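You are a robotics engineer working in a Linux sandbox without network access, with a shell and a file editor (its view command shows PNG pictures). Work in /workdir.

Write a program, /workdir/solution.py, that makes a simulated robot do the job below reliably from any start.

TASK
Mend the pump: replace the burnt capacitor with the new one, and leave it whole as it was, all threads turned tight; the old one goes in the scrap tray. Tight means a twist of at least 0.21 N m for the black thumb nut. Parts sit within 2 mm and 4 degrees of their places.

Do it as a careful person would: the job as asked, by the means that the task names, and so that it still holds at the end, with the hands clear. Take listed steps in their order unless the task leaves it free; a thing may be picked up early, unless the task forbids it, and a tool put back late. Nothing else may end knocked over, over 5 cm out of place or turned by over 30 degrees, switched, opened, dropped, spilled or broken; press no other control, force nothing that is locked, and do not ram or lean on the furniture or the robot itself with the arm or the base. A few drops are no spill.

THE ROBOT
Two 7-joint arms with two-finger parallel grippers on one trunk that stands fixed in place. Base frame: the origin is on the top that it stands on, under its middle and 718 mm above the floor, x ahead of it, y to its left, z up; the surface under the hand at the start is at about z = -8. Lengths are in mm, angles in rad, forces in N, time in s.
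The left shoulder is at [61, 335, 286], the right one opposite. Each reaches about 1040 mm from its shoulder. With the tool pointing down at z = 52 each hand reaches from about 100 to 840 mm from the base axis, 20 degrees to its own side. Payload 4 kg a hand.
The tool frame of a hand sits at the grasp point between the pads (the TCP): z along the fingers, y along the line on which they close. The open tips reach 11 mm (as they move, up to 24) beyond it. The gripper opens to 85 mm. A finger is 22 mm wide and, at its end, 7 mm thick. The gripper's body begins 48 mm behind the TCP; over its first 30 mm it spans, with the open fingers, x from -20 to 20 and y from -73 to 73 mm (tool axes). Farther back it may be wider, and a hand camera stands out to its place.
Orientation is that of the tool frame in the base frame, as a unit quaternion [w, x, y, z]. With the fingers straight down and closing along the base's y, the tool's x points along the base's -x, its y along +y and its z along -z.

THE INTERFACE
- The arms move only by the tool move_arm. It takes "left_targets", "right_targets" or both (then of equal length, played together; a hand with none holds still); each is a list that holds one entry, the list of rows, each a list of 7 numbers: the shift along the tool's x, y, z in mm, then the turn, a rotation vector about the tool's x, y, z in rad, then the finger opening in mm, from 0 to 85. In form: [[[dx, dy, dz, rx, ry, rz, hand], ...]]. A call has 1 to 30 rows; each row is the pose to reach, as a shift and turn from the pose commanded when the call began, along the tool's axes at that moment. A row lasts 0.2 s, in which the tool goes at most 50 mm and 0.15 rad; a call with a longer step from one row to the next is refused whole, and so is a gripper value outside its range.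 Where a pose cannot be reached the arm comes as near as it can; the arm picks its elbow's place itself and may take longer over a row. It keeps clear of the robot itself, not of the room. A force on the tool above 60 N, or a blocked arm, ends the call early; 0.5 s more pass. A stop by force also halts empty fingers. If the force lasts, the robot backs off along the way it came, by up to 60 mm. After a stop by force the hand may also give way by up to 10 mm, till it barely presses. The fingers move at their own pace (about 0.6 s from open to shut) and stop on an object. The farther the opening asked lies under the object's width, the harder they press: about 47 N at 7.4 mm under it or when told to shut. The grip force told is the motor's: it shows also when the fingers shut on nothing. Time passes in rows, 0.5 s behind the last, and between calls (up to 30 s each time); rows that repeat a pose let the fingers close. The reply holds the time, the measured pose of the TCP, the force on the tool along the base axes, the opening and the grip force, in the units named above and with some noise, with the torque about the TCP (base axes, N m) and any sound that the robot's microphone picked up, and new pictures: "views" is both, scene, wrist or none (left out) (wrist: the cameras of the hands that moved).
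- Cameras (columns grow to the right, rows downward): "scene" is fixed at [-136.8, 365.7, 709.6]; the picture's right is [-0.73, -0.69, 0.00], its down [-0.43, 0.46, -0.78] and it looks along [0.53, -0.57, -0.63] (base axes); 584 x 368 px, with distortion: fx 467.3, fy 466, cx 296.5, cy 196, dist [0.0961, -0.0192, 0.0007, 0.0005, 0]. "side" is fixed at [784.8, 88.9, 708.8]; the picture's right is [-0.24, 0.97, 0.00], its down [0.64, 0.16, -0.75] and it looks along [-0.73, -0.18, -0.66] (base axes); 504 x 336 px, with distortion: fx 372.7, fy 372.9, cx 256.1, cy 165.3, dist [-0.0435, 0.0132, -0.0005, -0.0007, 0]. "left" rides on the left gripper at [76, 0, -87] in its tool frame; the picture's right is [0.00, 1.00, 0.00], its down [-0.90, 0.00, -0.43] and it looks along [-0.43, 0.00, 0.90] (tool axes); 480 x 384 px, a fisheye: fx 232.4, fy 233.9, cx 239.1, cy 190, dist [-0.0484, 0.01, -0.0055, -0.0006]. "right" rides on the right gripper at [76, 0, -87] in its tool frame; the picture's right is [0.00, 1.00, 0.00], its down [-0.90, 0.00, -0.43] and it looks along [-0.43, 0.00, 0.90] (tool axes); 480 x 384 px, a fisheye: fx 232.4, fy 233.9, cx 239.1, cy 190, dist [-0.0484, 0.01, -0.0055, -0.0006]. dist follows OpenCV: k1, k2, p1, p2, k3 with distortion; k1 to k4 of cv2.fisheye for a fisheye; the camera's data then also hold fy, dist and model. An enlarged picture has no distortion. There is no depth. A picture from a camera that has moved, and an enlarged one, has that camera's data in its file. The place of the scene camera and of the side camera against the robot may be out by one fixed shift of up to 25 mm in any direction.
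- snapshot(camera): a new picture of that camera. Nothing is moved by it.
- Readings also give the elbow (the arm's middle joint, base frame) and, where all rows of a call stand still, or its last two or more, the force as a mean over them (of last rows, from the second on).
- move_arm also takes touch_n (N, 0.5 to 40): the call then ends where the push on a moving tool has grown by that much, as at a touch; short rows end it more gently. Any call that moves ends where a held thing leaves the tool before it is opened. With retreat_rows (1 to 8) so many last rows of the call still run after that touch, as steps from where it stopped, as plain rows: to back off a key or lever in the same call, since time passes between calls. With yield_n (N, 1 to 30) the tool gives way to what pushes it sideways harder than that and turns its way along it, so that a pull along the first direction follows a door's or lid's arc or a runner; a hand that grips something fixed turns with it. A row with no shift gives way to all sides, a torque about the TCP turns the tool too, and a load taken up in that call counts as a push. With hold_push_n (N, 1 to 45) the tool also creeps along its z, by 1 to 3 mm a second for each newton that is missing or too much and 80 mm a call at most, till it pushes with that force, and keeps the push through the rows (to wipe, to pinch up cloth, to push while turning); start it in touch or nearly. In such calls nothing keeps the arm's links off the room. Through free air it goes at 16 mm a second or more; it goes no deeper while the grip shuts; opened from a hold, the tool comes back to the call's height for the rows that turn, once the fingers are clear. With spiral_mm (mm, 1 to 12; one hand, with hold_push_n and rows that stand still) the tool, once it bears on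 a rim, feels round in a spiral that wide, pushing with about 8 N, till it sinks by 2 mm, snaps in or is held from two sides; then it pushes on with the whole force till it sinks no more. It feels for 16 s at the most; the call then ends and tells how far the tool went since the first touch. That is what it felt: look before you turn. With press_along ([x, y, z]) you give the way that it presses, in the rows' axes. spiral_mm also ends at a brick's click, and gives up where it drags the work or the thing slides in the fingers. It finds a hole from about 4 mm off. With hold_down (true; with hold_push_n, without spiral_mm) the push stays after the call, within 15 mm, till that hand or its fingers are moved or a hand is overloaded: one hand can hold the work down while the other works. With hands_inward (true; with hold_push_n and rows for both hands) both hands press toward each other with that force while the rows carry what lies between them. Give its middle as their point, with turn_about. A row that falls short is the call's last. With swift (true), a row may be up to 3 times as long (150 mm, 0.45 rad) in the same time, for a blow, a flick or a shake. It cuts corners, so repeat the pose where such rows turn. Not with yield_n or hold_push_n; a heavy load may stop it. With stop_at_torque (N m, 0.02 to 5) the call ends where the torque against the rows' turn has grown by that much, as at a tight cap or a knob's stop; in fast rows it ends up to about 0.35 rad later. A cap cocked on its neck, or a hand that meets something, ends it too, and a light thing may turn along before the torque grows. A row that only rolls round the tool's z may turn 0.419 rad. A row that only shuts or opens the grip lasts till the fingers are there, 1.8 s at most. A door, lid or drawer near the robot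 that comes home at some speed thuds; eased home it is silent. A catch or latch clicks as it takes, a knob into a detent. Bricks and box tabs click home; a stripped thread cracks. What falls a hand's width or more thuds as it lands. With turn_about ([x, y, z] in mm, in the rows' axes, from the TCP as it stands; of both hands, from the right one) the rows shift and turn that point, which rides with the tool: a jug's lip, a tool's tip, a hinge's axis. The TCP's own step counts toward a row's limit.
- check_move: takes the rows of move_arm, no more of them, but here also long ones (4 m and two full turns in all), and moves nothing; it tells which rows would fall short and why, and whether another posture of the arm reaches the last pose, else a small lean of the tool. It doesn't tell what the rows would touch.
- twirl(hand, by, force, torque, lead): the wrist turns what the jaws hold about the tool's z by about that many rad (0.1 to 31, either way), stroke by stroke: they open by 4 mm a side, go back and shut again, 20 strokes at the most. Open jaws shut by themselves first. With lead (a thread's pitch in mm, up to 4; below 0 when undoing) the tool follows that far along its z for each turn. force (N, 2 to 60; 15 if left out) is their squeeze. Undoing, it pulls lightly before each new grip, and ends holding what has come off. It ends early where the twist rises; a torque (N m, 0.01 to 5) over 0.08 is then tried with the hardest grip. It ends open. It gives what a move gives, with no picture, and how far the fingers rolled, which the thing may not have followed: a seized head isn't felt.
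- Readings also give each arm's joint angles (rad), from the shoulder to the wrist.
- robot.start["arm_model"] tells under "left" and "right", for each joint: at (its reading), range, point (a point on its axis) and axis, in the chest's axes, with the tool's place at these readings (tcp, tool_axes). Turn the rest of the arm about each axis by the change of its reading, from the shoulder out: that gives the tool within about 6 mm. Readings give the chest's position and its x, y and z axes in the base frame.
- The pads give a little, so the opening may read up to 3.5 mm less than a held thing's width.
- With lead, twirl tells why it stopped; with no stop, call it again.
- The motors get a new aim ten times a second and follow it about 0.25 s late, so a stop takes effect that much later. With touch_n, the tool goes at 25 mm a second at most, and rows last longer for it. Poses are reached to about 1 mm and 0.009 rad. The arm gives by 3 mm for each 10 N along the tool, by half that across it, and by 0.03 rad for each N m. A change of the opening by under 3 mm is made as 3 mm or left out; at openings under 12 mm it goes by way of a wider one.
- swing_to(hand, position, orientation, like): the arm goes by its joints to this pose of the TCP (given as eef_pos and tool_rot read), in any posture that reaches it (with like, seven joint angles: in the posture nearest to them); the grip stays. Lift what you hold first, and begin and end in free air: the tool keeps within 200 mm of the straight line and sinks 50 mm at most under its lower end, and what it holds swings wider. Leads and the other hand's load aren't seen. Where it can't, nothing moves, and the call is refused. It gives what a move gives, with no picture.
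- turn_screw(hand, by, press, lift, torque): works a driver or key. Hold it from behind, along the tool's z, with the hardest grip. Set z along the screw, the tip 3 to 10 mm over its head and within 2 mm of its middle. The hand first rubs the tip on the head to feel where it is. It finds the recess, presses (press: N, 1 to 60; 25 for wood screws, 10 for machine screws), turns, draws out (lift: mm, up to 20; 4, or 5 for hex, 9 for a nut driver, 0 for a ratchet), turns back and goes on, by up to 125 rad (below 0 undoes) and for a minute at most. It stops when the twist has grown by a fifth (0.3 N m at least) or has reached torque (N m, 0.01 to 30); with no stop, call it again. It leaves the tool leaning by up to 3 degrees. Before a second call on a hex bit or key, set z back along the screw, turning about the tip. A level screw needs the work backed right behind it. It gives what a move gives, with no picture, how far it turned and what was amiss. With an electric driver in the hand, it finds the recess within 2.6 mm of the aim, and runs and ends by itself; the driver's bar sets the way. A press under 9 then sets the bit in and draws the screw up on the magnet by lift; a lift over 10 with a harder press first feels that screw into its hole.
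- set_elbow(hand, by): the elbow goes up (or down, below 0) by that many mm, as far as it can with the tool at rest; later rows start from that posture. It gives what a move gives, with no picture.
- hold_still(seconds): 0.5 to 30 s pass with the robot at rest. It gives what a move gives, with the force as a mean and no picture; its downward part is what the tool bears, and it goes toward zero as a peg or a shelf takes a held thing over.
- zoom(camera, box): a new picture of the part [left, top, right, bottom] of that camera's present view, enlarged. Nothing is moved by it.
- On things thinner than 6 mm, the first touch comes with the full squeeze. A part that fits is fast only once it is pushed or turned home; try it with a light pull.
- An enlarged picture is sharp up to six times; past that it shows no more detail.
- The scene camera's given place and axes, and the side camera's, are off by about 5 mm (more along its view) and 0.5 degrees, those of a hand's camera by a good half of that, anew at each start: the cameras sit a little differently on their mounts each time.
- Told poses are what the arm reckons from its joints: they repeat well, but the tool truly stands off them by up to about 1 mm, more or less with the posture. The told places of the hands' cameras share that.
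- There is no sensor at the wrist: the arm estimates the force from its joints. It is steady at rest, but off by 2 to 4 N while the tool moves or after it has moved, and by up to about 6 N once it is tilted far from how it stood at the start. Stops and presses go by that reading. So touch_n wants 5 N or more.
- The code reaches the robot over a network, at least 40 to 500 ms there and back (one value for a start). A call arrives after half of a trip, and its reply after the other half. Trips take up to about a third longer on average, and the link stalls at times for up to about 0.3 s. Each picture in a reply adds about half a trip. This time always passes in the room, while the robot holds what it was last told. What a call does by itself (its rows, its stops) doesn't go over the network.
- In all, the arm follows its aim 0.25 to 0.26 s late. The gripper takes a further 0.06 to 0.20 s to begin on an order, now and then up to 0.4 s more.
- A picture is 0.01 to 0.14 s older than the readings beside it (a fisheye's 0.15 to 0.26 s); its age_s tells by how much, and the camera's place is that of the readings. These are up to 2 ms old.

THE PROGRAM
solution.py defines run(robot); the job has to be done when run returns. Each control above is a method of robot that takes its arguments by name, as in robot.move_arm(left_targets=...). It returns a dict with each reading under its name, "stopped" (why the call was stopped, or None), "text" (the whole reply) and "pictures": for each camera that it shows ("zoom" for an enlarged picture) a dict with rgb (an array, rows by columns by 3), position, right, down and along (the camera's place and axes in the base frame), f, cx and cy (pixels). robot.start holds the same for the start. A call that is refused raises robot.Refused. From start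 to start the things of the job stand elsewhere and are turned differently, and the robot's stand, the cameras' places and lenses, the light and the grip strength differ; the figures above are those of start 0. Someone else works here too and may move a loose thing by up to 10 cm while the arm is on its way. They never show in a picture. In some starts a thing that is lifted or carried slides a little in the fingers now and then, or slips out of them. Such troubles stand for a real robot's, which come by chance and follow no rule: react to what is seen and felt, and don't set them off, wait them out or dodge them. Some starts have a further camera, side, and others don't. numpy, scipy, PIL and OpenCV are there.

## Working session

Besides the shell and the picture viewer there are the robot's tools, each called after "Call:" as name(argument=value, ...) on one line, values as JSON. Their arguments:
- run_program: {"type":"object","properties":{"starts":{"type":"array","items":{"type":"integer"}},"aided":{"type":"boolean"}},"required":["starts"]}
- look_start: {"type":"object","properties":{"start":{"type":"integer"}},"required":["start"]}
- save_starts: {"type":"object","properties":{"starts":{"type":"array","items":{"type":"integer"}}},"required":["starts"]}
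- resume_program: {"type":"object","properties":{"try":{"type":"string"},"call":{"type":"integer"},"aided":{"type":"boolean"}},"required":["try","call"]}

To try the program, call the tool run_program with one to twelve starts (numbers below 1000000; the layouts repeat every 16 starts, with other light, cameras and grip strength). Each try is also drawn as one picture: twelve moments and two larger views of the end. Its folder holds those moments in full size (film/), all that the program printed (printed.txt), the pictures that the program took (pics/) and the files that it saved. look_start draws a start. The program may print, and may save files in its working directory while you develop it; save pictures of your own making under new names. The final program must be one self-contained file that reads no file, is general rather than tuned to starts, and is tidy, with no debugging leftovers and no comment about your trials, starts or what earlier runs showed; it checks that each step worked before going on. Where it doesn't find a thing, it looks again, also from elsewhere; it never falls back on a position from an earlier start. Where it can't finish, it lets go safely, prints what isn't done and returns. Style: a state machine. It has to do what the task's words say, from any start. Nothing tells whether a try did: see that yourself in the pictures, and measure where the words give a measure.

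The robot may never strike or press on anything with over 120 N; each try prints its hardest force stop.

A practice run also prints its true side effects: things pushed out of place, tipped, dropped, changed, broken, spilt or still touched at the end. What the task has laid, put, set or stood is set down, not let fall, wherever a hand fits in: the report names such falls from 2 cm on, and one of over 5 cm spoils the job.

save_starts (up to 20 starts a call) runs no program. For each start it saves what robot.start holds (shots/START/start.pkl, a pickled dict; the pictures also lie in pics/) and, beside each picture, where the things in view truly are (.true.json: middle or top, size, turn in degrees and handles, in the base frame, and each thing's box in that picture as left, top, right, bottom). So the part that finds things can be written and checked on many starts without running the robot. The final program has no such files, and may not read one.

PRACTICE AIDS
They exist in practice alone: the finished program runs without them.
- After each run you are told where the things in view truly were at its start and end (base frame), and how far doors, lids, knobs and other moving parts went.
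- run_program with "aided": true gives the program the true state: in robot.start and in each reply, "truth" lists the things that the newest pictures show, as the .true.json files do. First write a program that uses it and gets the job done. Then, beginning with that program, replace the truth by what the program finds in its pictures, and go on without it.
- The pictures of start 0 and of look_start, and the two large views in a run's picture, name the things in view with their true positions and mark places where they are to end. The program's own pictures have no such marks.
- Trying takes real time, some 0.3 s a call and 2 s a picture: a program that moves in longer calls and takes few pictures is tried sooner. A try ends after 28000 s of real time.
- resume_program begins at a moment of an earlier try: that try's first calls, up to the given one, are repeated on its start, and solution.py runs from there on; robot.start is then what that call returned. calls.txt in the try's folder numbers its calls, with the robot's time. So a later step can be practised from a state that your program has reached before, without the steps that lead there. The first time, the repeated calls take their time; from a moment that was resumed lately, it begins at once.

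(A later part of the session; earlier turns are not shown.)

```bash
cd /workdir && ls && wc -l src/*.py && diff -r src src_054; awk 'length>120' src/*.py; cat src/80_job.py
```

```text
dev.py
e1.py
e2.py
e3.py
e4.py
e5.py
e6.py
e7.py
ed.py
fake.py
fake2.py
final.py
go.py
go_tq.py
kin.py
lg.sh
lib0.py
ll.sh
lv.sh
mk.py
model.py
mont.py
off.py
pf.sh
pics
pr.sh
runs
shots
solution.py
src
src_013
src_023
src_031
src_036
src_046
src_050
src_052
src_054
start0
t
t.py
truth.py
view
x1.py
x2.py
x3.py
x4.py
x5.py
x6.py
     6 src/00_doc.py
   146 src/10_geom.py
   103 src/20_arm.py
   375 src/30_motion.py
    68 src/40_eye.py
    90 src/45_parts.py
   326 src/50_see.py
    91 src/55_find.py
   367 src/70_bench.py
   116 src/75_grasps.py
   628 src/80_job.py
  2316 total
diff -r src/50_see.py src_054/50_see.py
245,254d244
< def signed_covers(view, height, size, doubt, sway):
<     """The poses in which a cover with its top near this height, and tilted by about the sway, bears a sign in view."""
<     for corners in (np.roll(corners, k, 0) for corners in warning_signs(view) for k in range(3)):
<         places = view.at_height(corners, height)
<         T = upright(places.mean(0), bearing(places[1] - places[2])) @ pose(-SIGN.mean(0) * size)
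<         T, miss = fit_sign(view, corners, T, size, np.array([30, 30, doubt, sway, sway, 0.5]))
<         if miss < 3:
<             yield T
< 
< 
260c250,253
<     for T in signed_covers(view, height, size, doubt, 0.004):
---
>     for corners in (np.roll(corners, k, 0) for corners in warning_signs(view) for k in range(3)):
>         places = view.at_height(corners, height)
>         T = upright(places.mean(0), bearing(places[1] - places[2])) @ pose(-SIGN.mean(0) * size)
>         T, miss = fit_sign(view, corners, T, size, np.array([30, 30, doubt, 0.004, 0.004, 0.5]))
263c256
<         if score > best:
---
>         if miss < 3 and score > best:
diff -r src/70_bench.py src_054/70_bench.py
161,164d160
<         def best(poses, spread, pivot=None):
<             return max((self.fit("cover", [view], each, spread, 10, pivot) for each in poses), key=lambda fit: fit[1])
< 
<         leaning = [6, 6, 6, 0.1, 0.1, 0.1]
169,171c165,167
<             cover, found = best(poses, [6, 6, 1, 0.01, 0.01, 0.1], pose(self.middle("cover", T)))
<             if found < PLAIN + 0.1:
<                 cover, found = best([cover], leaning)
---
>             spread, centre = [6, 6, 1, 0.01, 0.01, 0.1], pose(self.middle("cover", T))
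>             fits = [self.fit("cover", [view], each, spread, 10, centre) for each in poses]
>             cover, found = max(fits, key=lambda fit: fit[1])
176c172,174
<             cover, found = best([T, *signed_covers(view, T[2, 3], self.size, 6, 0.1)], leaning)
---
>             cover, found = T, 0
>         if found < PLAIN + 0.1:
>             cover, found = self.fit("cover", [view], cover, [6, 6, 6, 0.1, 0.1, 0.1], 10)
248c246
<                         if T is not None and self.rig.trunk_distance(self.middle(name, T)[None]) > -10:
---
>                         if T is not None:


# ---------------------------------------------------------------- the job

TIGHT, TWIST_DOUBT = 0.21, 0.07             # N m: what counts as tight, and how far a mean reading may be off
STROKE, PITCH = 5 * math.pi / 6, 1.0        # five of the nut's twelve teeth; mm for each turn
HOLD_DOWN = 35.0                            # N on the board while the old capacitor is pulled
MOST_STEPS, MOST_TRIES = 100, 8
ON_THE_PUMP = ("nut", "cover", "stud", *CANS)


class Job(Bench):
    """Each state does one step, checks it and names the next state."""

    def __init__(self, robot):
        super().__init__(robot)
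        self.done, self.failures = set(), collections.Counter()
        self.trouble, self.afresh, self.checked_width = None, False, 0.0

    def work(self, state="survey"):
        for steps in itertools.count():
            self.rig.whim = 5.0 * self.failures[state]
            try:
                state = getattr(self, state if steps < MOST_STEPS else "give_up")()
            except Trouble as trouble:
                print(f"{state}: {trouble}")
                self.failures[state] += 1
                self.trouble, self.afresh = trouble, self.failures[state] % 3 == 0
                state = "recover" if self.failures[state] < MOST_TRIES else "give_up"
            if state is None:
                return

    def next_step(self):
        """The state that follows from what is on the pump and in the hands."""
        arm, closing = self.holder, "new" in self.fitted
        for state in ("survey", "measure"):
            if state not in self.done:
                return state
        if arm.holds == "nut":
            return "start_nut" if closing and arm.grasp[2, 2] < -0.99 else "park_nut"
        if arm.holds == "cover":
            return "fit_cover" if closing and arm.grasp[2, 2] < -0.6 else "park_cover"
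        if arm.holds == "old":
            return "scrap_old"
        if arm.holds == "new":
            return "check_blades" if arm is self.main and arm.grasp[2, 2] < -0.85 else "relay_new"
        if closing and "press_home" not in self.done:
            return "press_home"
        if closing:
            return "tighten" if "nut" in self.fitted else "take_nut" if "cover" in self.fitted else "take_cover"
        for name, fitted, loose in (("nut", "unscrew", "take_nut"), ("cover", "take_cover", "take_cover"),
                                    ("old", "pull_old", "pick_old")):
            if self.middle(name)[2] > self.socket[2, 3]:
                return fitted if name in self.fitted else loose
        return "pick_new" if "check_tray" in self.done else "pick_old"

    @property
    def holder(self):
        return self.helper if self.helper.holds else self.main

    # -- when a step has failed

    def recover(self):
        """Brings the hands into free air, sees what they still hold, and looks for what is missing.

        A load is put down for a search, and also if it sits badly or a step keeps failing with it."""
        lost = self.trouble.name if isinstance(self.trouble, Missing) else None
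        if lost:
            self.misses.append((lost, self.middle(lost)))
        for arm in (self.helper, self.main):
            if arm.holds and (not arm.squeezes or arm.width < arm.held_width - 3):
                lost, arm.holds, arm.load = arm.holds, None, ()
                self.note_fall(lost, arm.pose @ arm.grasp)
            elif arm.holds in self.fitted or (arm.holds and arm.holds == arm.other.holds):
                self.let_go(arm)
            self.back_off(arm)
            if arm.holds and (not self.check_grasp(arm) or self.afresh or lost):
                self.rest(arm.other)
                self.park(arm, leeway=15)
        if lost:
            self.search(lost)
        elif isinstance(self.trouble, Barred) and not self.holder.holds and self.helper.eye.correction.any():
            self.main, self.helper = self.helper, self.main
        return self.next_step()

    def fallen_off(self, name):
        """Notes that a part is no longer on the pump, and gives the trouble that starts a search for it."""
        self.fitted.remove(name)
        self.note_fall(name, self.places[name])
        return Missing(name)

    def give_up(self):
        for arm in self.rig.arms:
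            for self.rig.whim in (0, 10, 20):
                with contextlib.suppress(Trouble):
                    if arm.holds in self.fitted:
                        self.let_go(arm)
                    self.back_off(arm)
                    if arm.holds and arm.squeezes:
                        self.check_grasp(arm)
                        self.park(arm, leeway=8 + self.rig.whim)
                    self.rest(arm)
        steps = {"the old capacitor is not in the scrap tray": "check_tray" in self.done,
                 "the new capacitor is not fitted": "press_home" in self.done,
                 "the cover is not on": "cover" in self.fitted,
                 "the nut is not tight": "tighten" in self.done}
        print("Not done:", "; ".join(step for step, done in steps.items() if not done) or "the hands are not at rest")

    # -- finding everything

    def survey(self):
        self.rig.table, again = -5.0, self.failures["survey"]
        offset = 70 * heading(2.0 * again) * bool(again)
        self.rest(self.main)
        for arm in (self.helper, self.main):
            for x, y, yaw, lean in ((260, 130, math.pi, 0), (330, 40, 0, 0), (230, 140, 0, -0.35), (380, 560, 0, 0)):
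                T = downward(offset * (y < 500) + (x, y * arm.side, 420), yaw)
                with contextlib.suppress(Barred):
                    arm.travel([T @ spin(lean * Y), T @ spin(0.6 * Z), T @ spin(-0.6 * Z)], 85)
                    self.views.append(arm.eye.look())
        self.find_pump()
        points = landmarks(self.views)
        free = np.minimum(self.rig.distance(points, ("leaflet",)), self.rig.trunk_distance(points)) > 30
        leaflet = find_leaflet(points[free & (np.abs(points[:, 2] - 140) < 125)], self.rig.table, self.middle("pump"))
        if leaflet is not None:
            self.note("leaflet", leaflet)
            self.rig.footprints += list(apply(leaflet, list(itertools.product((-180, 180), (0,), (0, 280))))[:, :2])
        for name in ("tray", "block", "new"):
            for T in self.sightings(name, self.views, self.rig.table + LOOKS[name].height)[:1]:
                self.note(name, T)
                self.rig.footprints += list((self.middle(name) + ring(LOOKS[name].width / 2, n=8))[:, :2])
        for name in ("tray", "new") + ("leaflet", "block") * (not again):
            if name not in self.places:
                raise Trouble(f"the {name} is nowhere to be seen")
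        self.done.add("survey")
        return "measure"

    def find_pump(self):
        """Looks closer at what may be the cover until the warning sign turns up."""
        for T in self.sightings("cover", self.views, self.rig.table + PUMP_HEIGHT):
            point = apply(T, LOOKS["cover"].middle)
            arm = self.looker(point)
            with contextlib.suppress(Barred):
                self.face(arm, point, (230, 280), 0)
                cover = level_cover(arm.eye.zoom(point, 80), point[2], self.size, 20.0)
                if cover is not None:
                    self.rig.footprints += list(apply(cover, oblong(-10 * X, 220, 108))[:, :2])
                    return self.note_pump(cover)
        raise Trouble("the pump is nowhere to be seen")

    def ease(self, arm):
        """How well the arm can do the work at the pump and the tray, with the other arm helping."""
        pump, new = self.places["pump"], self.places["new"]
        tasks = [(arm, *cover_grasps(pump, self.size)), (arm, nut_grasps(pump, self.size), 0),
                 (arm, *self.pulling_grasps(arm))]
        tasks += [(arm.other, *lying_grasps(can, self.size, "foot")[:2]) for can in (new, reversed_can(new, self.size))]
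        ratings = [(hand.rate(poses, 45, ("tray", "table", *ON_THE_PUMP)) - costs).max()
                   for hand, poses, costs in tasks]
        return np.maximum(ratings, [-150] * 3 + [-30] * 2).sum() + self.ease_at_tray(arm)

    def ease_at_tray(self, arm):
        cans, costs = leaning_cans(self.size)
        poses = self.tray_floor @ cans @ top_grasps(np.eye(4), self.size)[0][0]
        return max(-150, *(arm.rate(poses, 45, ("tray", "table", *ON_THE_PUMP)) - costs / 3))

    def measure(self):
        """Each hand looks at the warning sign from all round, to learn its camera's place and the pump's."""
        self.helper, self.main = sorted(self.rig.arms, key=self.ease)
        for arm in (self.helper, self.main):
            self.rest(arm.other)
            if not self.circle(arm) and (arm is self.main or not self.failures["measure"]):
                raise Missing("cover")
        self.done.add("measure")
        return "unscrew"

    def circle(self, arm):
        """Tells whether the hand saw the sign well enough."""
        sign = functools.partial(self.middle, "cover")
        axes = downward(sign() + 60 * Z, 0)
        axes = (axes @ spin(-arm.chain.solve(axes)[0][0, 6] * arm.chain.sense * Z))[:3, :3]
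        order, sights, miss = arm.chain.sense * (-1 if arm.joints[6] > 0 else 1), [], np.inf
        for roll, height, lean in ((-2.4, 170, 0 * X), (-1.6, 100, 0.4 * Y), (-0.8, 60, 0 * X), (-0.5, 75, -0.4 * X),
                                   (0.3, 75, 0.4 * X), (0.8, 60, 0 * X), (1.6, 75, -0.3 * Y), (2.4, 60, 0 * X)):
            away = np.cross(unit(sign() - arm.chain.shoulder), Z)
            ways = list(itertools.product((0, 50, 100), (0, 0.35, 0.7, 1.0, -0.35)))
            turned = spin(roll * order * Z) @ spin(lean)
            poses = [pose(sign(), turn(slant * away) @ axes) @ turned @ shift(z=-height - more) for more, slant in ways]
            try:
                arm.travel(arm.ranked(poses, 85, np.abs(ways) @ (0.2, 40), back=0), 85)
            except Barred:
                continue
            view = arm.eye.zoom(sign(), 45)
            corners = sign_near(view, self.places["pump"], self.size)
            if corners is not None:
                sights.append((view, corners))
            if corners is not None and len(sights) > 1:
                cover, size, miss = calibrate(arm.eye, sights, self.places["pump"], self.size)
                if miss < 1.2:
                    self.size, self.rig.table = size, cover[2, 3] - PUMP_HEIGHT * size
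                    self.note_pump(cover)
        if len(sights) < 5 or miss > 1.2:
            arm.eye.correction = np.zeros(6)
        return arm.eye.correction.any()

    # -- opening the pump

    def for_turning(self, poses, way, room=1.5):
        """Of the tool poses at the nut, those first that leave the wrist room to turn that way."""
        chain = self.main.chain
        costs = 6 * np.abs(chain.solve(poses)[0][:, 6] + room * way * chain.sense)
        return self.main.ranked(poses, 45, costs, ON_THE_PUMP)

    def nut_height(self, T):
        """How far over the cover the nut is seen on the stud with the hand turned as in T; NaN if it is not."""
        self.see_cover(self.main, T)
        pump, view = self.places["pump"], self.main.eye.zoom(self.middle("nut"), 30)
        nut, found = self.fit("nut", [view], pump @ shift(z=3), [1.2, 1.2, 3, 0.01, 0.01, 0.2], 6)
        return nut[2, 3] - pump[2, 3] if found > PLAIN - 0.1 else np.nan

    def reach_nut(self, way):
        """Brings the open hand round the nut on the stud."""
        height = self.nut_height(self.for_turning(nut_grasps(self.places["pump"], self.size), way)[0])
        nut = self.places["pump"] @ shift(z=np.clip(np.nan_to_num(height, nan=4) - 1.5, 0, 7))
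        self.reach(self.main, self.for_turning(nut_grasps(nut, self.size), way)[0], 45)

    def leave_nut(self):
        self.main.grip(50)
        self.main.advance(-50)

    def turn_nut(self, way, torque, *reports):
        """Turns the nut until the robot gives one of the reports; stroke by stroke, lest the arm wind itself up."""
        arm = self.main
        for _ in range(30):
            if gap(arm.pose, self.places["pump"])[0] > 45:
< truncated lines 344-432 >
... return poses, costs + 100

    def hold_down(self):
        """The helper presses on the board, for the pump is light enough to come up with the capacitor."""
        arm = self.helper
        arm.grip(0)
        T = arm.travel(self.press_approaches(arm), within=1.0) @ shift(z=45)
        if arm.meets(T, 12) or not arm.feel(shift(z=-20) @ T, 1.5, 9):
            raise Trouble("the helping hand does not find the board")
        arm.play([arm.aim] * 8, hold_push_n=HOLD_DOWN, hold_down=True, press_along=(-arm.aim[2, :3]).tolist())
        return T

    def pull_old(self):
        arm = self.main
        self.rest(arm.other)
        poses, costs = self.pulling_grasps(arm)
        grasp = inverse(self.socket) @ arm.travel(arm.ranked(poses, 44, costs, ("old", "stud")) @ shift(z=-55), 85)
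        self.see(arm, "pump")
        self.reach(arm, self.socket @ grasp @ shift(z=55), 44)
        try:
            self.take(arm, "old", 2 * CAN_RADIUS * self.size)
        except Trouble:
            raise self.fallen_off("old") if self.rig.has_heard("pop") else Missing("old") from None
        press = self.hold_down()
        seated, unloaded = arm.aim, arm.reading("wrist_force")[2]
        arm.rise(26, 2)
        if arm.reading("wrist_force")[2] < unloaded - 10:
            arm.go(seated, step=2)
            raise Trouble("the old capacitor does not come out")
        self.fitted.remove("old")
        self.helper.go(press, step=5)
        self.helper.advance(-45)
        self.rest(self.helper)
        arm.rise(60, 15)
        return "scrap_old"

    def see_tray(self, arm):
        self.face(arm, self.middle("tray"), (130, 200), 70)
        self.see(arm, "tray")

    def scrap_old(self):
        arm = self.holder
        self.see_tray(arm)
        stands, costs = self.stands(arm)
        self.lower(arm, arm.ranked(self.tray_floor @ stands @ inverse(arm.grasp), 45, costs, ("tray", "table")))
        return "check_tray"

    def check_tray(self):
        arm = self.looker(self.middle("tray"))
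        self.see_tray(arm)
        view = arm.eye.zoom(self.middle("tray"), 70)
        inside = apply(self.places["tray"], np.mgrid[-36:37:2, -32:33:2, 16:17].reshape(3, -1).T)
        if not np.diff(np.nanpercentile(sample(brownness(view), view.project(inside)), [35, 94])) > 0.17:
            raise Missing("old")
        self.done.add("check_tray")
        return "pick_new"

    def pick_old(self):
        if np.linalg.norm((self.middle("old") - self.middle("tray"))[:2]) < 35:
            self.done.add("check_tray")
        else:
            self.pick("old", [(arm, "across", -self.ease_at_tray(arm)) for arm in self.rig.arms])
        return self.next_step()

    # -- the new capacitor

    def pick(self, name, ways):
        """Picks a lying capacitor up in the best of the ways (arm, kind of grasp, cost); tells the kind."""
        arm, ignore = self.looker(self.middle(name)), (name, "table")
        self.face(arm, self.middle(name), (90, 140, 200))
        self.see(arm, name)
        for _ in range(3):
            can, options = self.places[name], []
            for arm, way, cost in ways:
                poses, costs, width = lying_grasps(can, self.size, way)
                rating = (arm.rate(poses, width + 14, ignore, 48) - costs).max() - cost
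                options.append((rating + self.rig.whim * self.rig.dice.random(), arm, way, poses, costs, width))
            _, arm, way, poses, costs, width = max(options, key=lambda option: option[0])
            self.rest(arm.other)
            T = arm.travel(arm.ranked(poses, width + 14, costs, ignore, 48) @ shift(z=-48), width + 14) @ shift(z=48)
            self.see(arm, name)
            distance, angle = gap(can, self.places[name])
            if distance < 6 and angle < 0.12:
                self.reach(arm, self.places[name] @ inverse(can) @ T, width + 14, back=48)
                self.take(arm, name, width)
                arm.advance(-48, 12)
                self.check_grasp(arm)
                return way
        raise Missing(name)

    def pick_new(self):
        ways = [(arm, way, cost) for arm in self.rig.arms for way, cost in (("across", 25), ("ends", 35))]
        return "hand_over" if self.pick("new", [(self.helper, "foot", 0), *ways]) == "foot" else "relay_new"

    def relay_new(self):
        """Lays the capacitor where the helper can take it by its foot."""
        arm, rolls = self.holder, np.array([0, 0.3, -0.3, 0.6, -0.6])
        self.rest(arm.other)
        spots, costs = self.free_spots(self.helper, self.middle("pump") * (1, 0.5, 1) + 80 * X, 120)
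        cans = np.array([lying(spot + CAN_RADIUS * self.size * Z, yaw) for spot in spots for yaw in ROLLS])
        grasps, grasp_costs, width = lying_grasps(cans[0], self.size, "foot")
        foot = inverse(cans[0]) @ grasps[grasp_costs.argmin()]
        costs = np.repeat(costs, len(ROLLS)) - self.helper.rate(shift(z=20) @ cans @ foot, width + 14, ("table",))
        poses = cans[:, None] @ [spin(roll * Z) for roll in rolls] @ self.upside(arm) @ inverse(arm.grasp)
        self.lower(arm, arm.ranked(poses, arm.width + 14, np.add.outer(costs, 25 * np.abs(rolls)).ravel(), ("table",)))
        return "pick_new"

    def meetings(self, offer, grasps):
        """Poses of the capacitor in mid-air, the best first, that suit the helper at offer and the main hand at one
        of the grasps; both are given in the capacitor's frame."""
        level = inverse(frame((0, 0, 0), Z, offer[:3, 2]))
        places = np.array(list(itertools.product(range(130, 420, 70), range(-200, 201, 100), (170, 250, 330))))
        cans, costs = [], []
        for place, cost in zip(places, self.rig.brink(places) + 0.15 * places[:, 2]):
            for azimuth, lean, roll in itertools.product((1.1, 1.57, 2.0), (0.7, 1.0), (0, 0.4, -0.4)):
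                axis = math.sin(lean) * heading(azimuth * self.main.side) + math.cos(lean) * Z
                cans.append(frame(place, axis, -Z) @ spin(roll * Z) @ level)
                costs.append(cost + 5 * abs(roll))
        costs = costs - self.main.rate(np.array(cans)[:, None] @ grasps, 50, back=90).reshape(len(cans), -1).max(1)
        return self.helper.ranked(np.array(cans) @ offer, 50, costs, back=90) @ inverse(offer)

    def read_blades(self, arm, views):
        """Puts the roll of the capacitor in the hand right, by views that are given in the hand's frame."""
        rolled, plain = fit_blades(views, arm.grasp, self.size)
        if plain < PLAIN_BLADES:
            raise Trouble("the capacitor's blades are not to be seen")
        arm.grasp = rolled

    def hand_over(self):
        giver, taker = self.helper, self.main
        poses, costs = top_grasps(self.socket, self.size)
        grasp = inverse(self.socket) @ taker.ranked(poses, 44, costs, ("stud",))[0]
        grasps = np.array([spin((roll + CAN_FLAT) * Z) @ grasp for roll in (0, math.pi)])
        self.read_blades(giver, [giver.eye.zoom(apply(giver.pose @ giver.grasp, 10 * Z), 35).within(giver.pose)])
        giver.travel(self.meetings(inverse(giver.grasp), grasps) @ inverse(giver.grasp))
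        self.check_grasp(giver)
        can = giver.pose @ giver.grasp
        grasp = inverse(can) @ taker.travel(taker.ranked(can @ grasps, 50, back=90) @ shift(z=-85), 50) @ shift(z=85)
        taker.go(can @ grasp @ shift(z=-35))
        can, found = self.fit("new", [taker.eye.zoom(apply(can, 25 * Z), 40)], can, [2, 2, 2, 0.02, 0.02, 1e-4], 6)
        if found < PLAIN - 0.15:
            raise Trouble("the new capacitor is not to be seen in the helping hand")
        self.places["new"] = can
        taker.go(can @ grasp @ shift(z=-28), within=0.7)
        if taker.meets(can @ grasp):
            raise Trouble("the hands met")
        self.take(taker, "new", 2 * CAN_RADIUS * self.size)
        giver.holds, giver.load = None, ()
        giver.grip(55)
        giver.advance(-60)
        return "check_blades"

    def check_blades(self):
        """The helper looks from two sides at the blades of the capacitor in the main hand."""
        arm, looker, views = self.main, self.helper, []
        self.checked_width = arm.width
        stance = frame(55 * X - 35 * Z, -X, -Z)
        grasps = np.array([spin(roll * Z) for roll in ROLLS]) @ inverse(arm.grasp)
        if gap(looker.pose, arm.pose)[0] > 200:
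            can = self.meetings(stance, grasps)[0]
            arm.travel(arm.ranked(can @ grasps, 50, back=0))
        else:
            can = arm.pose @ arm.grasp
            can = frame(can[:3, 3], can[:3, 2], -looker.pose[:3, 2])
        stances = [can @ spin(roll * Z) @ stance for roll in (0, 0.4, -0.4)]
        looker.travel(looker.ranked(stances, 70, np.arange(3), back=0), 70)
        for wanted in (0, 1.0):
            toward = (inverse(arm.pose @ arm.grasp) @ looker.pose)[:3, 3]
            rolls = wrap(bearing(toward) + np.array([wanted, -wanted, wanted + math.pi, math.pi - wanted]))
            poses = [arm.pose @ arm.grasp @ spin(roll * Z) @ inverse(arm.grasp) for roll in rolls]
            with contextlib.suppress(Barred):
                arm.travel(arm.ranked(poses, 40, 5 * np.abs(rolls), back=0, other=True))
            views.append(looker.eye.zoom(apply(arm.pose @ arm.grasp, 15 * Z), 38).within(arm.pose))
        if not self.check_grasp(arm, views):
            raise Trouble("the new capacitor is not to be seen in the hand")
        self.read_blades(arm, views)
        return "plug_in"

    def plug_in(self):
        """Touches the board beside the slots to learn its height, feels for the slots and starts the blades in them."""
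        arm, depth = self.main, BLADE_LENGTH * self.size
        poses = np.array([self.socket @ spin(roll * Z) @ inverse(arm.grasp) for roll in (0, math.pi)])
        T = arm.ranked(poses, 40, 3 * poses[:, :3, 0] @ self.socket[:3, 0], ("stud", "pump"))[0]
        home = inverse(self.socket) @ T @ arm.grasp
        self.see_board(arm, T)
        arm.travel(shift(z=75) @ self.socket @ home @ inverse(arm.grasp))
        self.check_slide(arm)
        if abs(arm.width - self.checked_width) > 0.25:
            raise Trouble("the new capacitor has rolled in the fingers")
        T = self.socket @ home @ inverse(arm.grasp)
        T[2, 3] = arm.peck(pose(-4.5 * self.socket[:3, 0]) @ T, depth + 8, -5)[2] - depth
        arm.rise(5)
        self.rig.heard.clear()
        arm.seat(T, depth, depth - 1.7, 1.0)
        arm.press(T[2, 3] - 2, 26.0, "snap")
        self.let_go(arm)
        self.fitted.add("new")
        self.note("new", self.socket)
        arm.advance(-55)
        return "press_home"

    def press_home(self):
        """The contacts may take more force than the grip can carry, so the shut fingers press on the top."""
        arm = self.main
        if not self.rig.has_heard("snap"):
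            poses, costs = top_grasps(self.socket, self.size)
            top = apply(self.socket, CAN_LENGTH * self.size * Z)
            poses = arm.ranked([tips_on(top, T) for T in poses], 0, costs, ("stud", "new"))
            arm.grip(0)
            T = shift(z=-30) @ arm.travel(shift(z=30) @ poses)
            arm.peck(T, BLADE_LENGTH + 6, -10)
            arm.press(T[2, 3] - 4, 54.0, "snap")
            proud = arm.pose[2, 3] - T[2, 3]
            arm.rise(45)
            if not self.rig.has_heard("snap") and abs(proud) > 2:
                raise Trouble("the new capacitor does not go home")
        self.done.add("press_home")
        return "take_cover"

    # -- closing the pump

    def fit_cover(self):
        arm, pump, lift = self.main, self.places["pump"], (COVER_HEIGHT + STUD_HEIGHT) * self.size
        arm.travel(shift(z=lift + 25) @ pump @ inverse(arm.grasp))
        self.check_slide(arm)
        T = pump @ inverse(arm.grasp)
        arm.go(shift(z=lift + 5) @ T, within=0.7)
        if arm.meets(shift(z=18) @ T, 9):
            raise Trouble("the cover meets something on its way down")
        arm.seat(T, 13.0, 2.2, 0.8)
        if arm.pose[2, 3] < T[2, 3] - 6:
            raise Missing("pump")
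        self.let_go(arm)
        arm.advance(-50)
        self.note("cover", pump)
        self.see_cover(arm, T)
        distance, angle = gap(self.places["cover"], pump)
        if distance > 3 or angle > 0.03:
            raise Trouble("the cover does not sit on the pump")
        self.fitted.add("cover")
        return "take_nut"

    def take_nut(self):
        arm = self.main

        def grasps():
            poses, costs = loose_nut_grasps(self.places["nut"], self.size)
            return arm.ranked(poses, 42, costs, ("nut", "table"))

        camera, _, fingers = grasps()[0][:3, :3].T
        self.peer(arm, self.middle("nut"), downward(0 * X, bearing(0.1 * camera - fingers)), 10, 60)
        self.see(arm, "nut")
        self.reach(arm, grasps()[0], 42)
        self.take(arm, "nut", NUT_WIDTH * self.size)
        arm.advance(-50, 15)
        return self.next_step()

    def start_nut(self):
        """Gives the nut its first turn without letting go, and tries with a light pull whether it has caught."""
        arm, rim = self.main, STUD_HEIGHT * self.size

        def homes():
            poses = [self.places["pump"] @ spin(roll * Z) @ inverse(arm.grasp) for roll in ROLLS]
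            return self.for_turning(np.array(poses), 1, 2.4)

        self.see_cover(arm, homes()[0])
        home = shift(z=-40) @ arm.travel(shift(z=40) @ homes()) @ arm.grasp
        if self.check_grasp(arm) and arm.grasp[2, 2] > -0.99:
            return "park_nut"
        T = home @ inverse(arm.grasp)
        arm.go(shift(z=rim + 4) @ T, step=15, within=0.4)
        if not arm.feel(shift(z=-3) @ T, 0.8, 6):
            raise Trouble("the nut does not find the stud")
        about = arm.aim @ arm.grasp
        arm.play([about @ spin(-0.14 * k * Z) @ inverse(arm.grasp) for k in range(1, 31)], hold_push_n=6.0)
        if not arm.tug():
            raise Trouble("the nut has not caught the thread")
        self.let_go(arm, 16)
        self.fitted.add("nut")
        nut = upright(self.places["nut"][:3, 3], bearing(arm.aim[:3, 0]))
        arm.go(nut_grasps(nut, self.size)[0], step=5, within=0.7)
        return "tighten"

    def tighten(self):
        """Runs the nut down until the twist rises, and turns on until it is tight by the measure of the open hand."""
        arm = self.main
        self.turn_nut(1, 2 * TIGHT, "torque asked for", "turns too hard")
        start, idle = arm.aim, arm.wring(-np.inf)
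        arm.go(start)
        arm.grip(0)
        twist = arm.wring(idle + TIGHT + 2 * TWIST_DOUBT) - idle
        self.leave_nut()
        if twist < TIGHT + TWIST_DOUBT:
            raise Trouble("the nut is not tight yet")
        if not self.nut_height(start) < 4.5:
            raise Trouble("the nut is not seen down on the cover")
        self.done.add("tighten")
        return "finish"

    def finish(self):
        for arm in self.rig.arms:
            self.rest(arm)


def run(robot):
    Job(robot).work()
```

```bash
cd /workdir && sed -n 205,310p src/80_job.py; grep -n "def wring" -A32 src/30_motion.py
```

```text
    # -- opening the pump

    def for_turning(self, poses, way, room=1.5):
        """Of the tool poses at the nut, those first that leave the wrist room to turn that way."""
        chain = self.main.chain
        costs = 6 * np.abs(chain.solve(poses)[0][:, 6] + room * way * chain.sense)
        return self.main.ranked(poses, 45, costs, ON_THE_PUMP)

    def nut_height(self, T):
        """How far over the cover the nut is seen on the stud with the hand turned as in T; NaN if it is not."""
        self.see_cover(self.main, T)
        pump, view = self.places["pump"], self.main.eye.zoom(self.middle("nut"), 30)
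        nut, found = self.fit("nut", [view], pump @ shift(z=3), [1.2, 1.2, 3, 0.01, 0.01, 0.2], 6)
        return nut[2, 3] - pump[2, 3] if found > PLAIN - 0.1 else np.nan

    def reach_nut(self, way):
        """Brings the open hand round the nut on the stud."""
        height = self.nut_height(self.for_turning(nut_grasps(self.places["pump"], self.size), way)[0])
        nut = self.places["pump"] @ shift(z=np.clip(np.nan_to_num(height, nan=4) - 1.5, 0, 7))
        self.reach(self.main, self.for_turning(nut_grasps(nut, self.size), way)[0], 45)

    def leave_nut(self):
        self.main.grip(50)
        self.main.advance(-50)

    def turn_nut(self, way, torque, *reports):
        """Turns the nut until the robot gives one of the reports; stroke by stroke, lest the arm wind itself up."""
        arm = self.main
        for _ in range(30):
            if gap(arm.pose, self.places["pump"])[0] > 45:
                self.reach_nut(way)
            start = arm.aim
            text = arm.act("twirl", by=STROKE * way, force=25.0, lead=PITCH * way, torque=torque)["text"]
            if any(report in text for report in reports):
                return
            if "shut on nothing" in text:
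                raise self.fallen_off("nut")
            arm.go(shift(z=arm.pose[2, 3] - start[2, 3]) @ start)
            if arm.wound:
                self.leave_nut()
        raise Trouble(f"the nut does not come {'tight' if way > 0 else 'off'}")

    def unscrew(self):
        arm = self.main
        self.turn_nut(-1, 0.7, "come off")
        self.fitted.remove("nut")
        self.hold(arm, "nut", inverse(nut_grasps(np.eye(4), self.size)[0]))
        arm.opening = 0.0
        arm.advance(-25)
        self.check_grasp(arm)
        return "park_nut"

    def park_nut(self):
        self.park(self.holder)
        return self.next_step()

    def take_cover(self):
        """From the pump or from the table; from there, if there is room, with a hold that suits the pump."""
        arm, opening = self.main, COVER_WIDTH * self.size + 13

        def grasps():
            poses, costs = cover_grasps(self.places["cover"], self.size)
            costs = costs - arm.rate(cover_grasps(self.places["pump"], self.size)[0], opening, ON_THE_PUMP).clip(-100)
            return arm.ranked(poses, opening, costs, ("cover", "stud", *CANS))

        if not tipped(self.places["cover"]):
            if "new" in self.fitted and self.middle("cover")[2] < self.deck[2]:
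                self.see_board(arm, self.places["pump"] @ inverse(self.places["cover"]) @ grasps()[0])
            self.see_cover(arm, grasps()[0])
        if tipped(self.places["cover"]):
            return "turn_cover"
        self.reach(arm, grasps()[0], opening)
        self.take(arm, "cover", COVER_WIDTH * self.size, 5.0)
        arm.rise(12, 3)
        self.fitted.discard("cover")
        arm.rise((COVER_HEIGHT + STUD_HEIGHT) * self.size + 4, 12)
        self.check_slide(arm)
        return self.next_step()

    def turn_cover(self):
        """Takes a cover that has fallen over, so as to set it down a quarter turn nearer to upright."""
        arm = self.main

        def grasps():
            poses, costs = tipped_cover_grasps(self.places["cover"], self.size)
            return arm.ranked(poses, 80, costs, ("cover",))

        self.peer(arm, self.middle("cover"), grasps()[0], 0, 110)
        self.see(arm, "cover")
        if tipped(self.places["cover"]):
            span = cover_span(self.places["cover"]) * self.size
            self.reach(arm, grasps()[0], span + 15)
            self.take(arm, "cover", span, 5.0)
            arm.rise(50, 12)
            return "park_cover"
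        return "take_cover"

    def park_cover(self):
        self.park(self.holder)
        return self.next_step()

    # -- the old capacitor

    def press_approaches(self, arm):
        poses, costs = presses(self.places["pump"], self.size)
        ignore = ("nut", "cover") * ("cover" in self.fitted)
267:    def wring(self, twist):
268-        """Rolls the hand on in small steps, by 0.3 to 0.8 rad, until it meets that twist; gives the twist at the end.
269-
270-        Single readings are far off, so what counts is their mean over the last 0.3 rad."""
271-        twists = []
272-        while len(twists) < 15 or (len(twists) < 40 and np.mean(twists[-15:]) < twist):
273-            self.go(self.aim @ spin(0.02 * Z))
274-            twists.append(-self.reading("moment") @ self.aim[:3, 2])
275-        return np.mean(twists[-15:])
276-
277-    def lift_elbow(self, ignore=()):
278-        """The hand sways as the elbow swings; the nearer the arm has come to the robot, the less room that needs."""
279-        wanted, T = self.posture, self.aim
280-        if not self.wound or abs(wanted[6]) > 3.0:
281-            return
282-        things, robot = self.gaps(np.linspace(self.joints, wanted, 12), self.width, ignore)
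283-        if things.min() > min(np.clip(robot[0], 4, 15), things[0] - 3) and robot.min() > min(0, robot[0] - 10):
284-            with contextlib.suppress(Trouble):
285-                self.act("swing_to", position=T[:3, 3].tolist(), orientation=quaternion(T), like=wanted.tolist())
286-                self.aim = T
287-
288-    def waypoints(self, here, goal):
289-        """The two postures, those above and behind them, and some high over the middle of the table; for a load
290-        also some along the straight way, at the height of either end."""
291-        seeds = np.linspace(here, goal, 7)
292-        between = self.chain.forward(seeds)[0]
293-        ends = between[[0, -1]]
294-        near = [shift(z=max(25, height + self.rig.table - T[2, 3])) @ T
295-                for height in (150, 220, 300, 380) for T in ends]
296-        wanted = list(zip([*near, *ends @ shift(z=-90)], itertools.cycle((here, goal))))
297-        for place, T, seed in list(zip(np.linspace(*ends[:, :2, 3], 7), between, seeds))[1:-1] if self.holds else ():
298-            wanted += [(pose((*place, height), T[:3, :3]), seed) for height in ends[:, 2, 3]]
299-        q, room = self.chain.solve(*zip(*wanted))
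```

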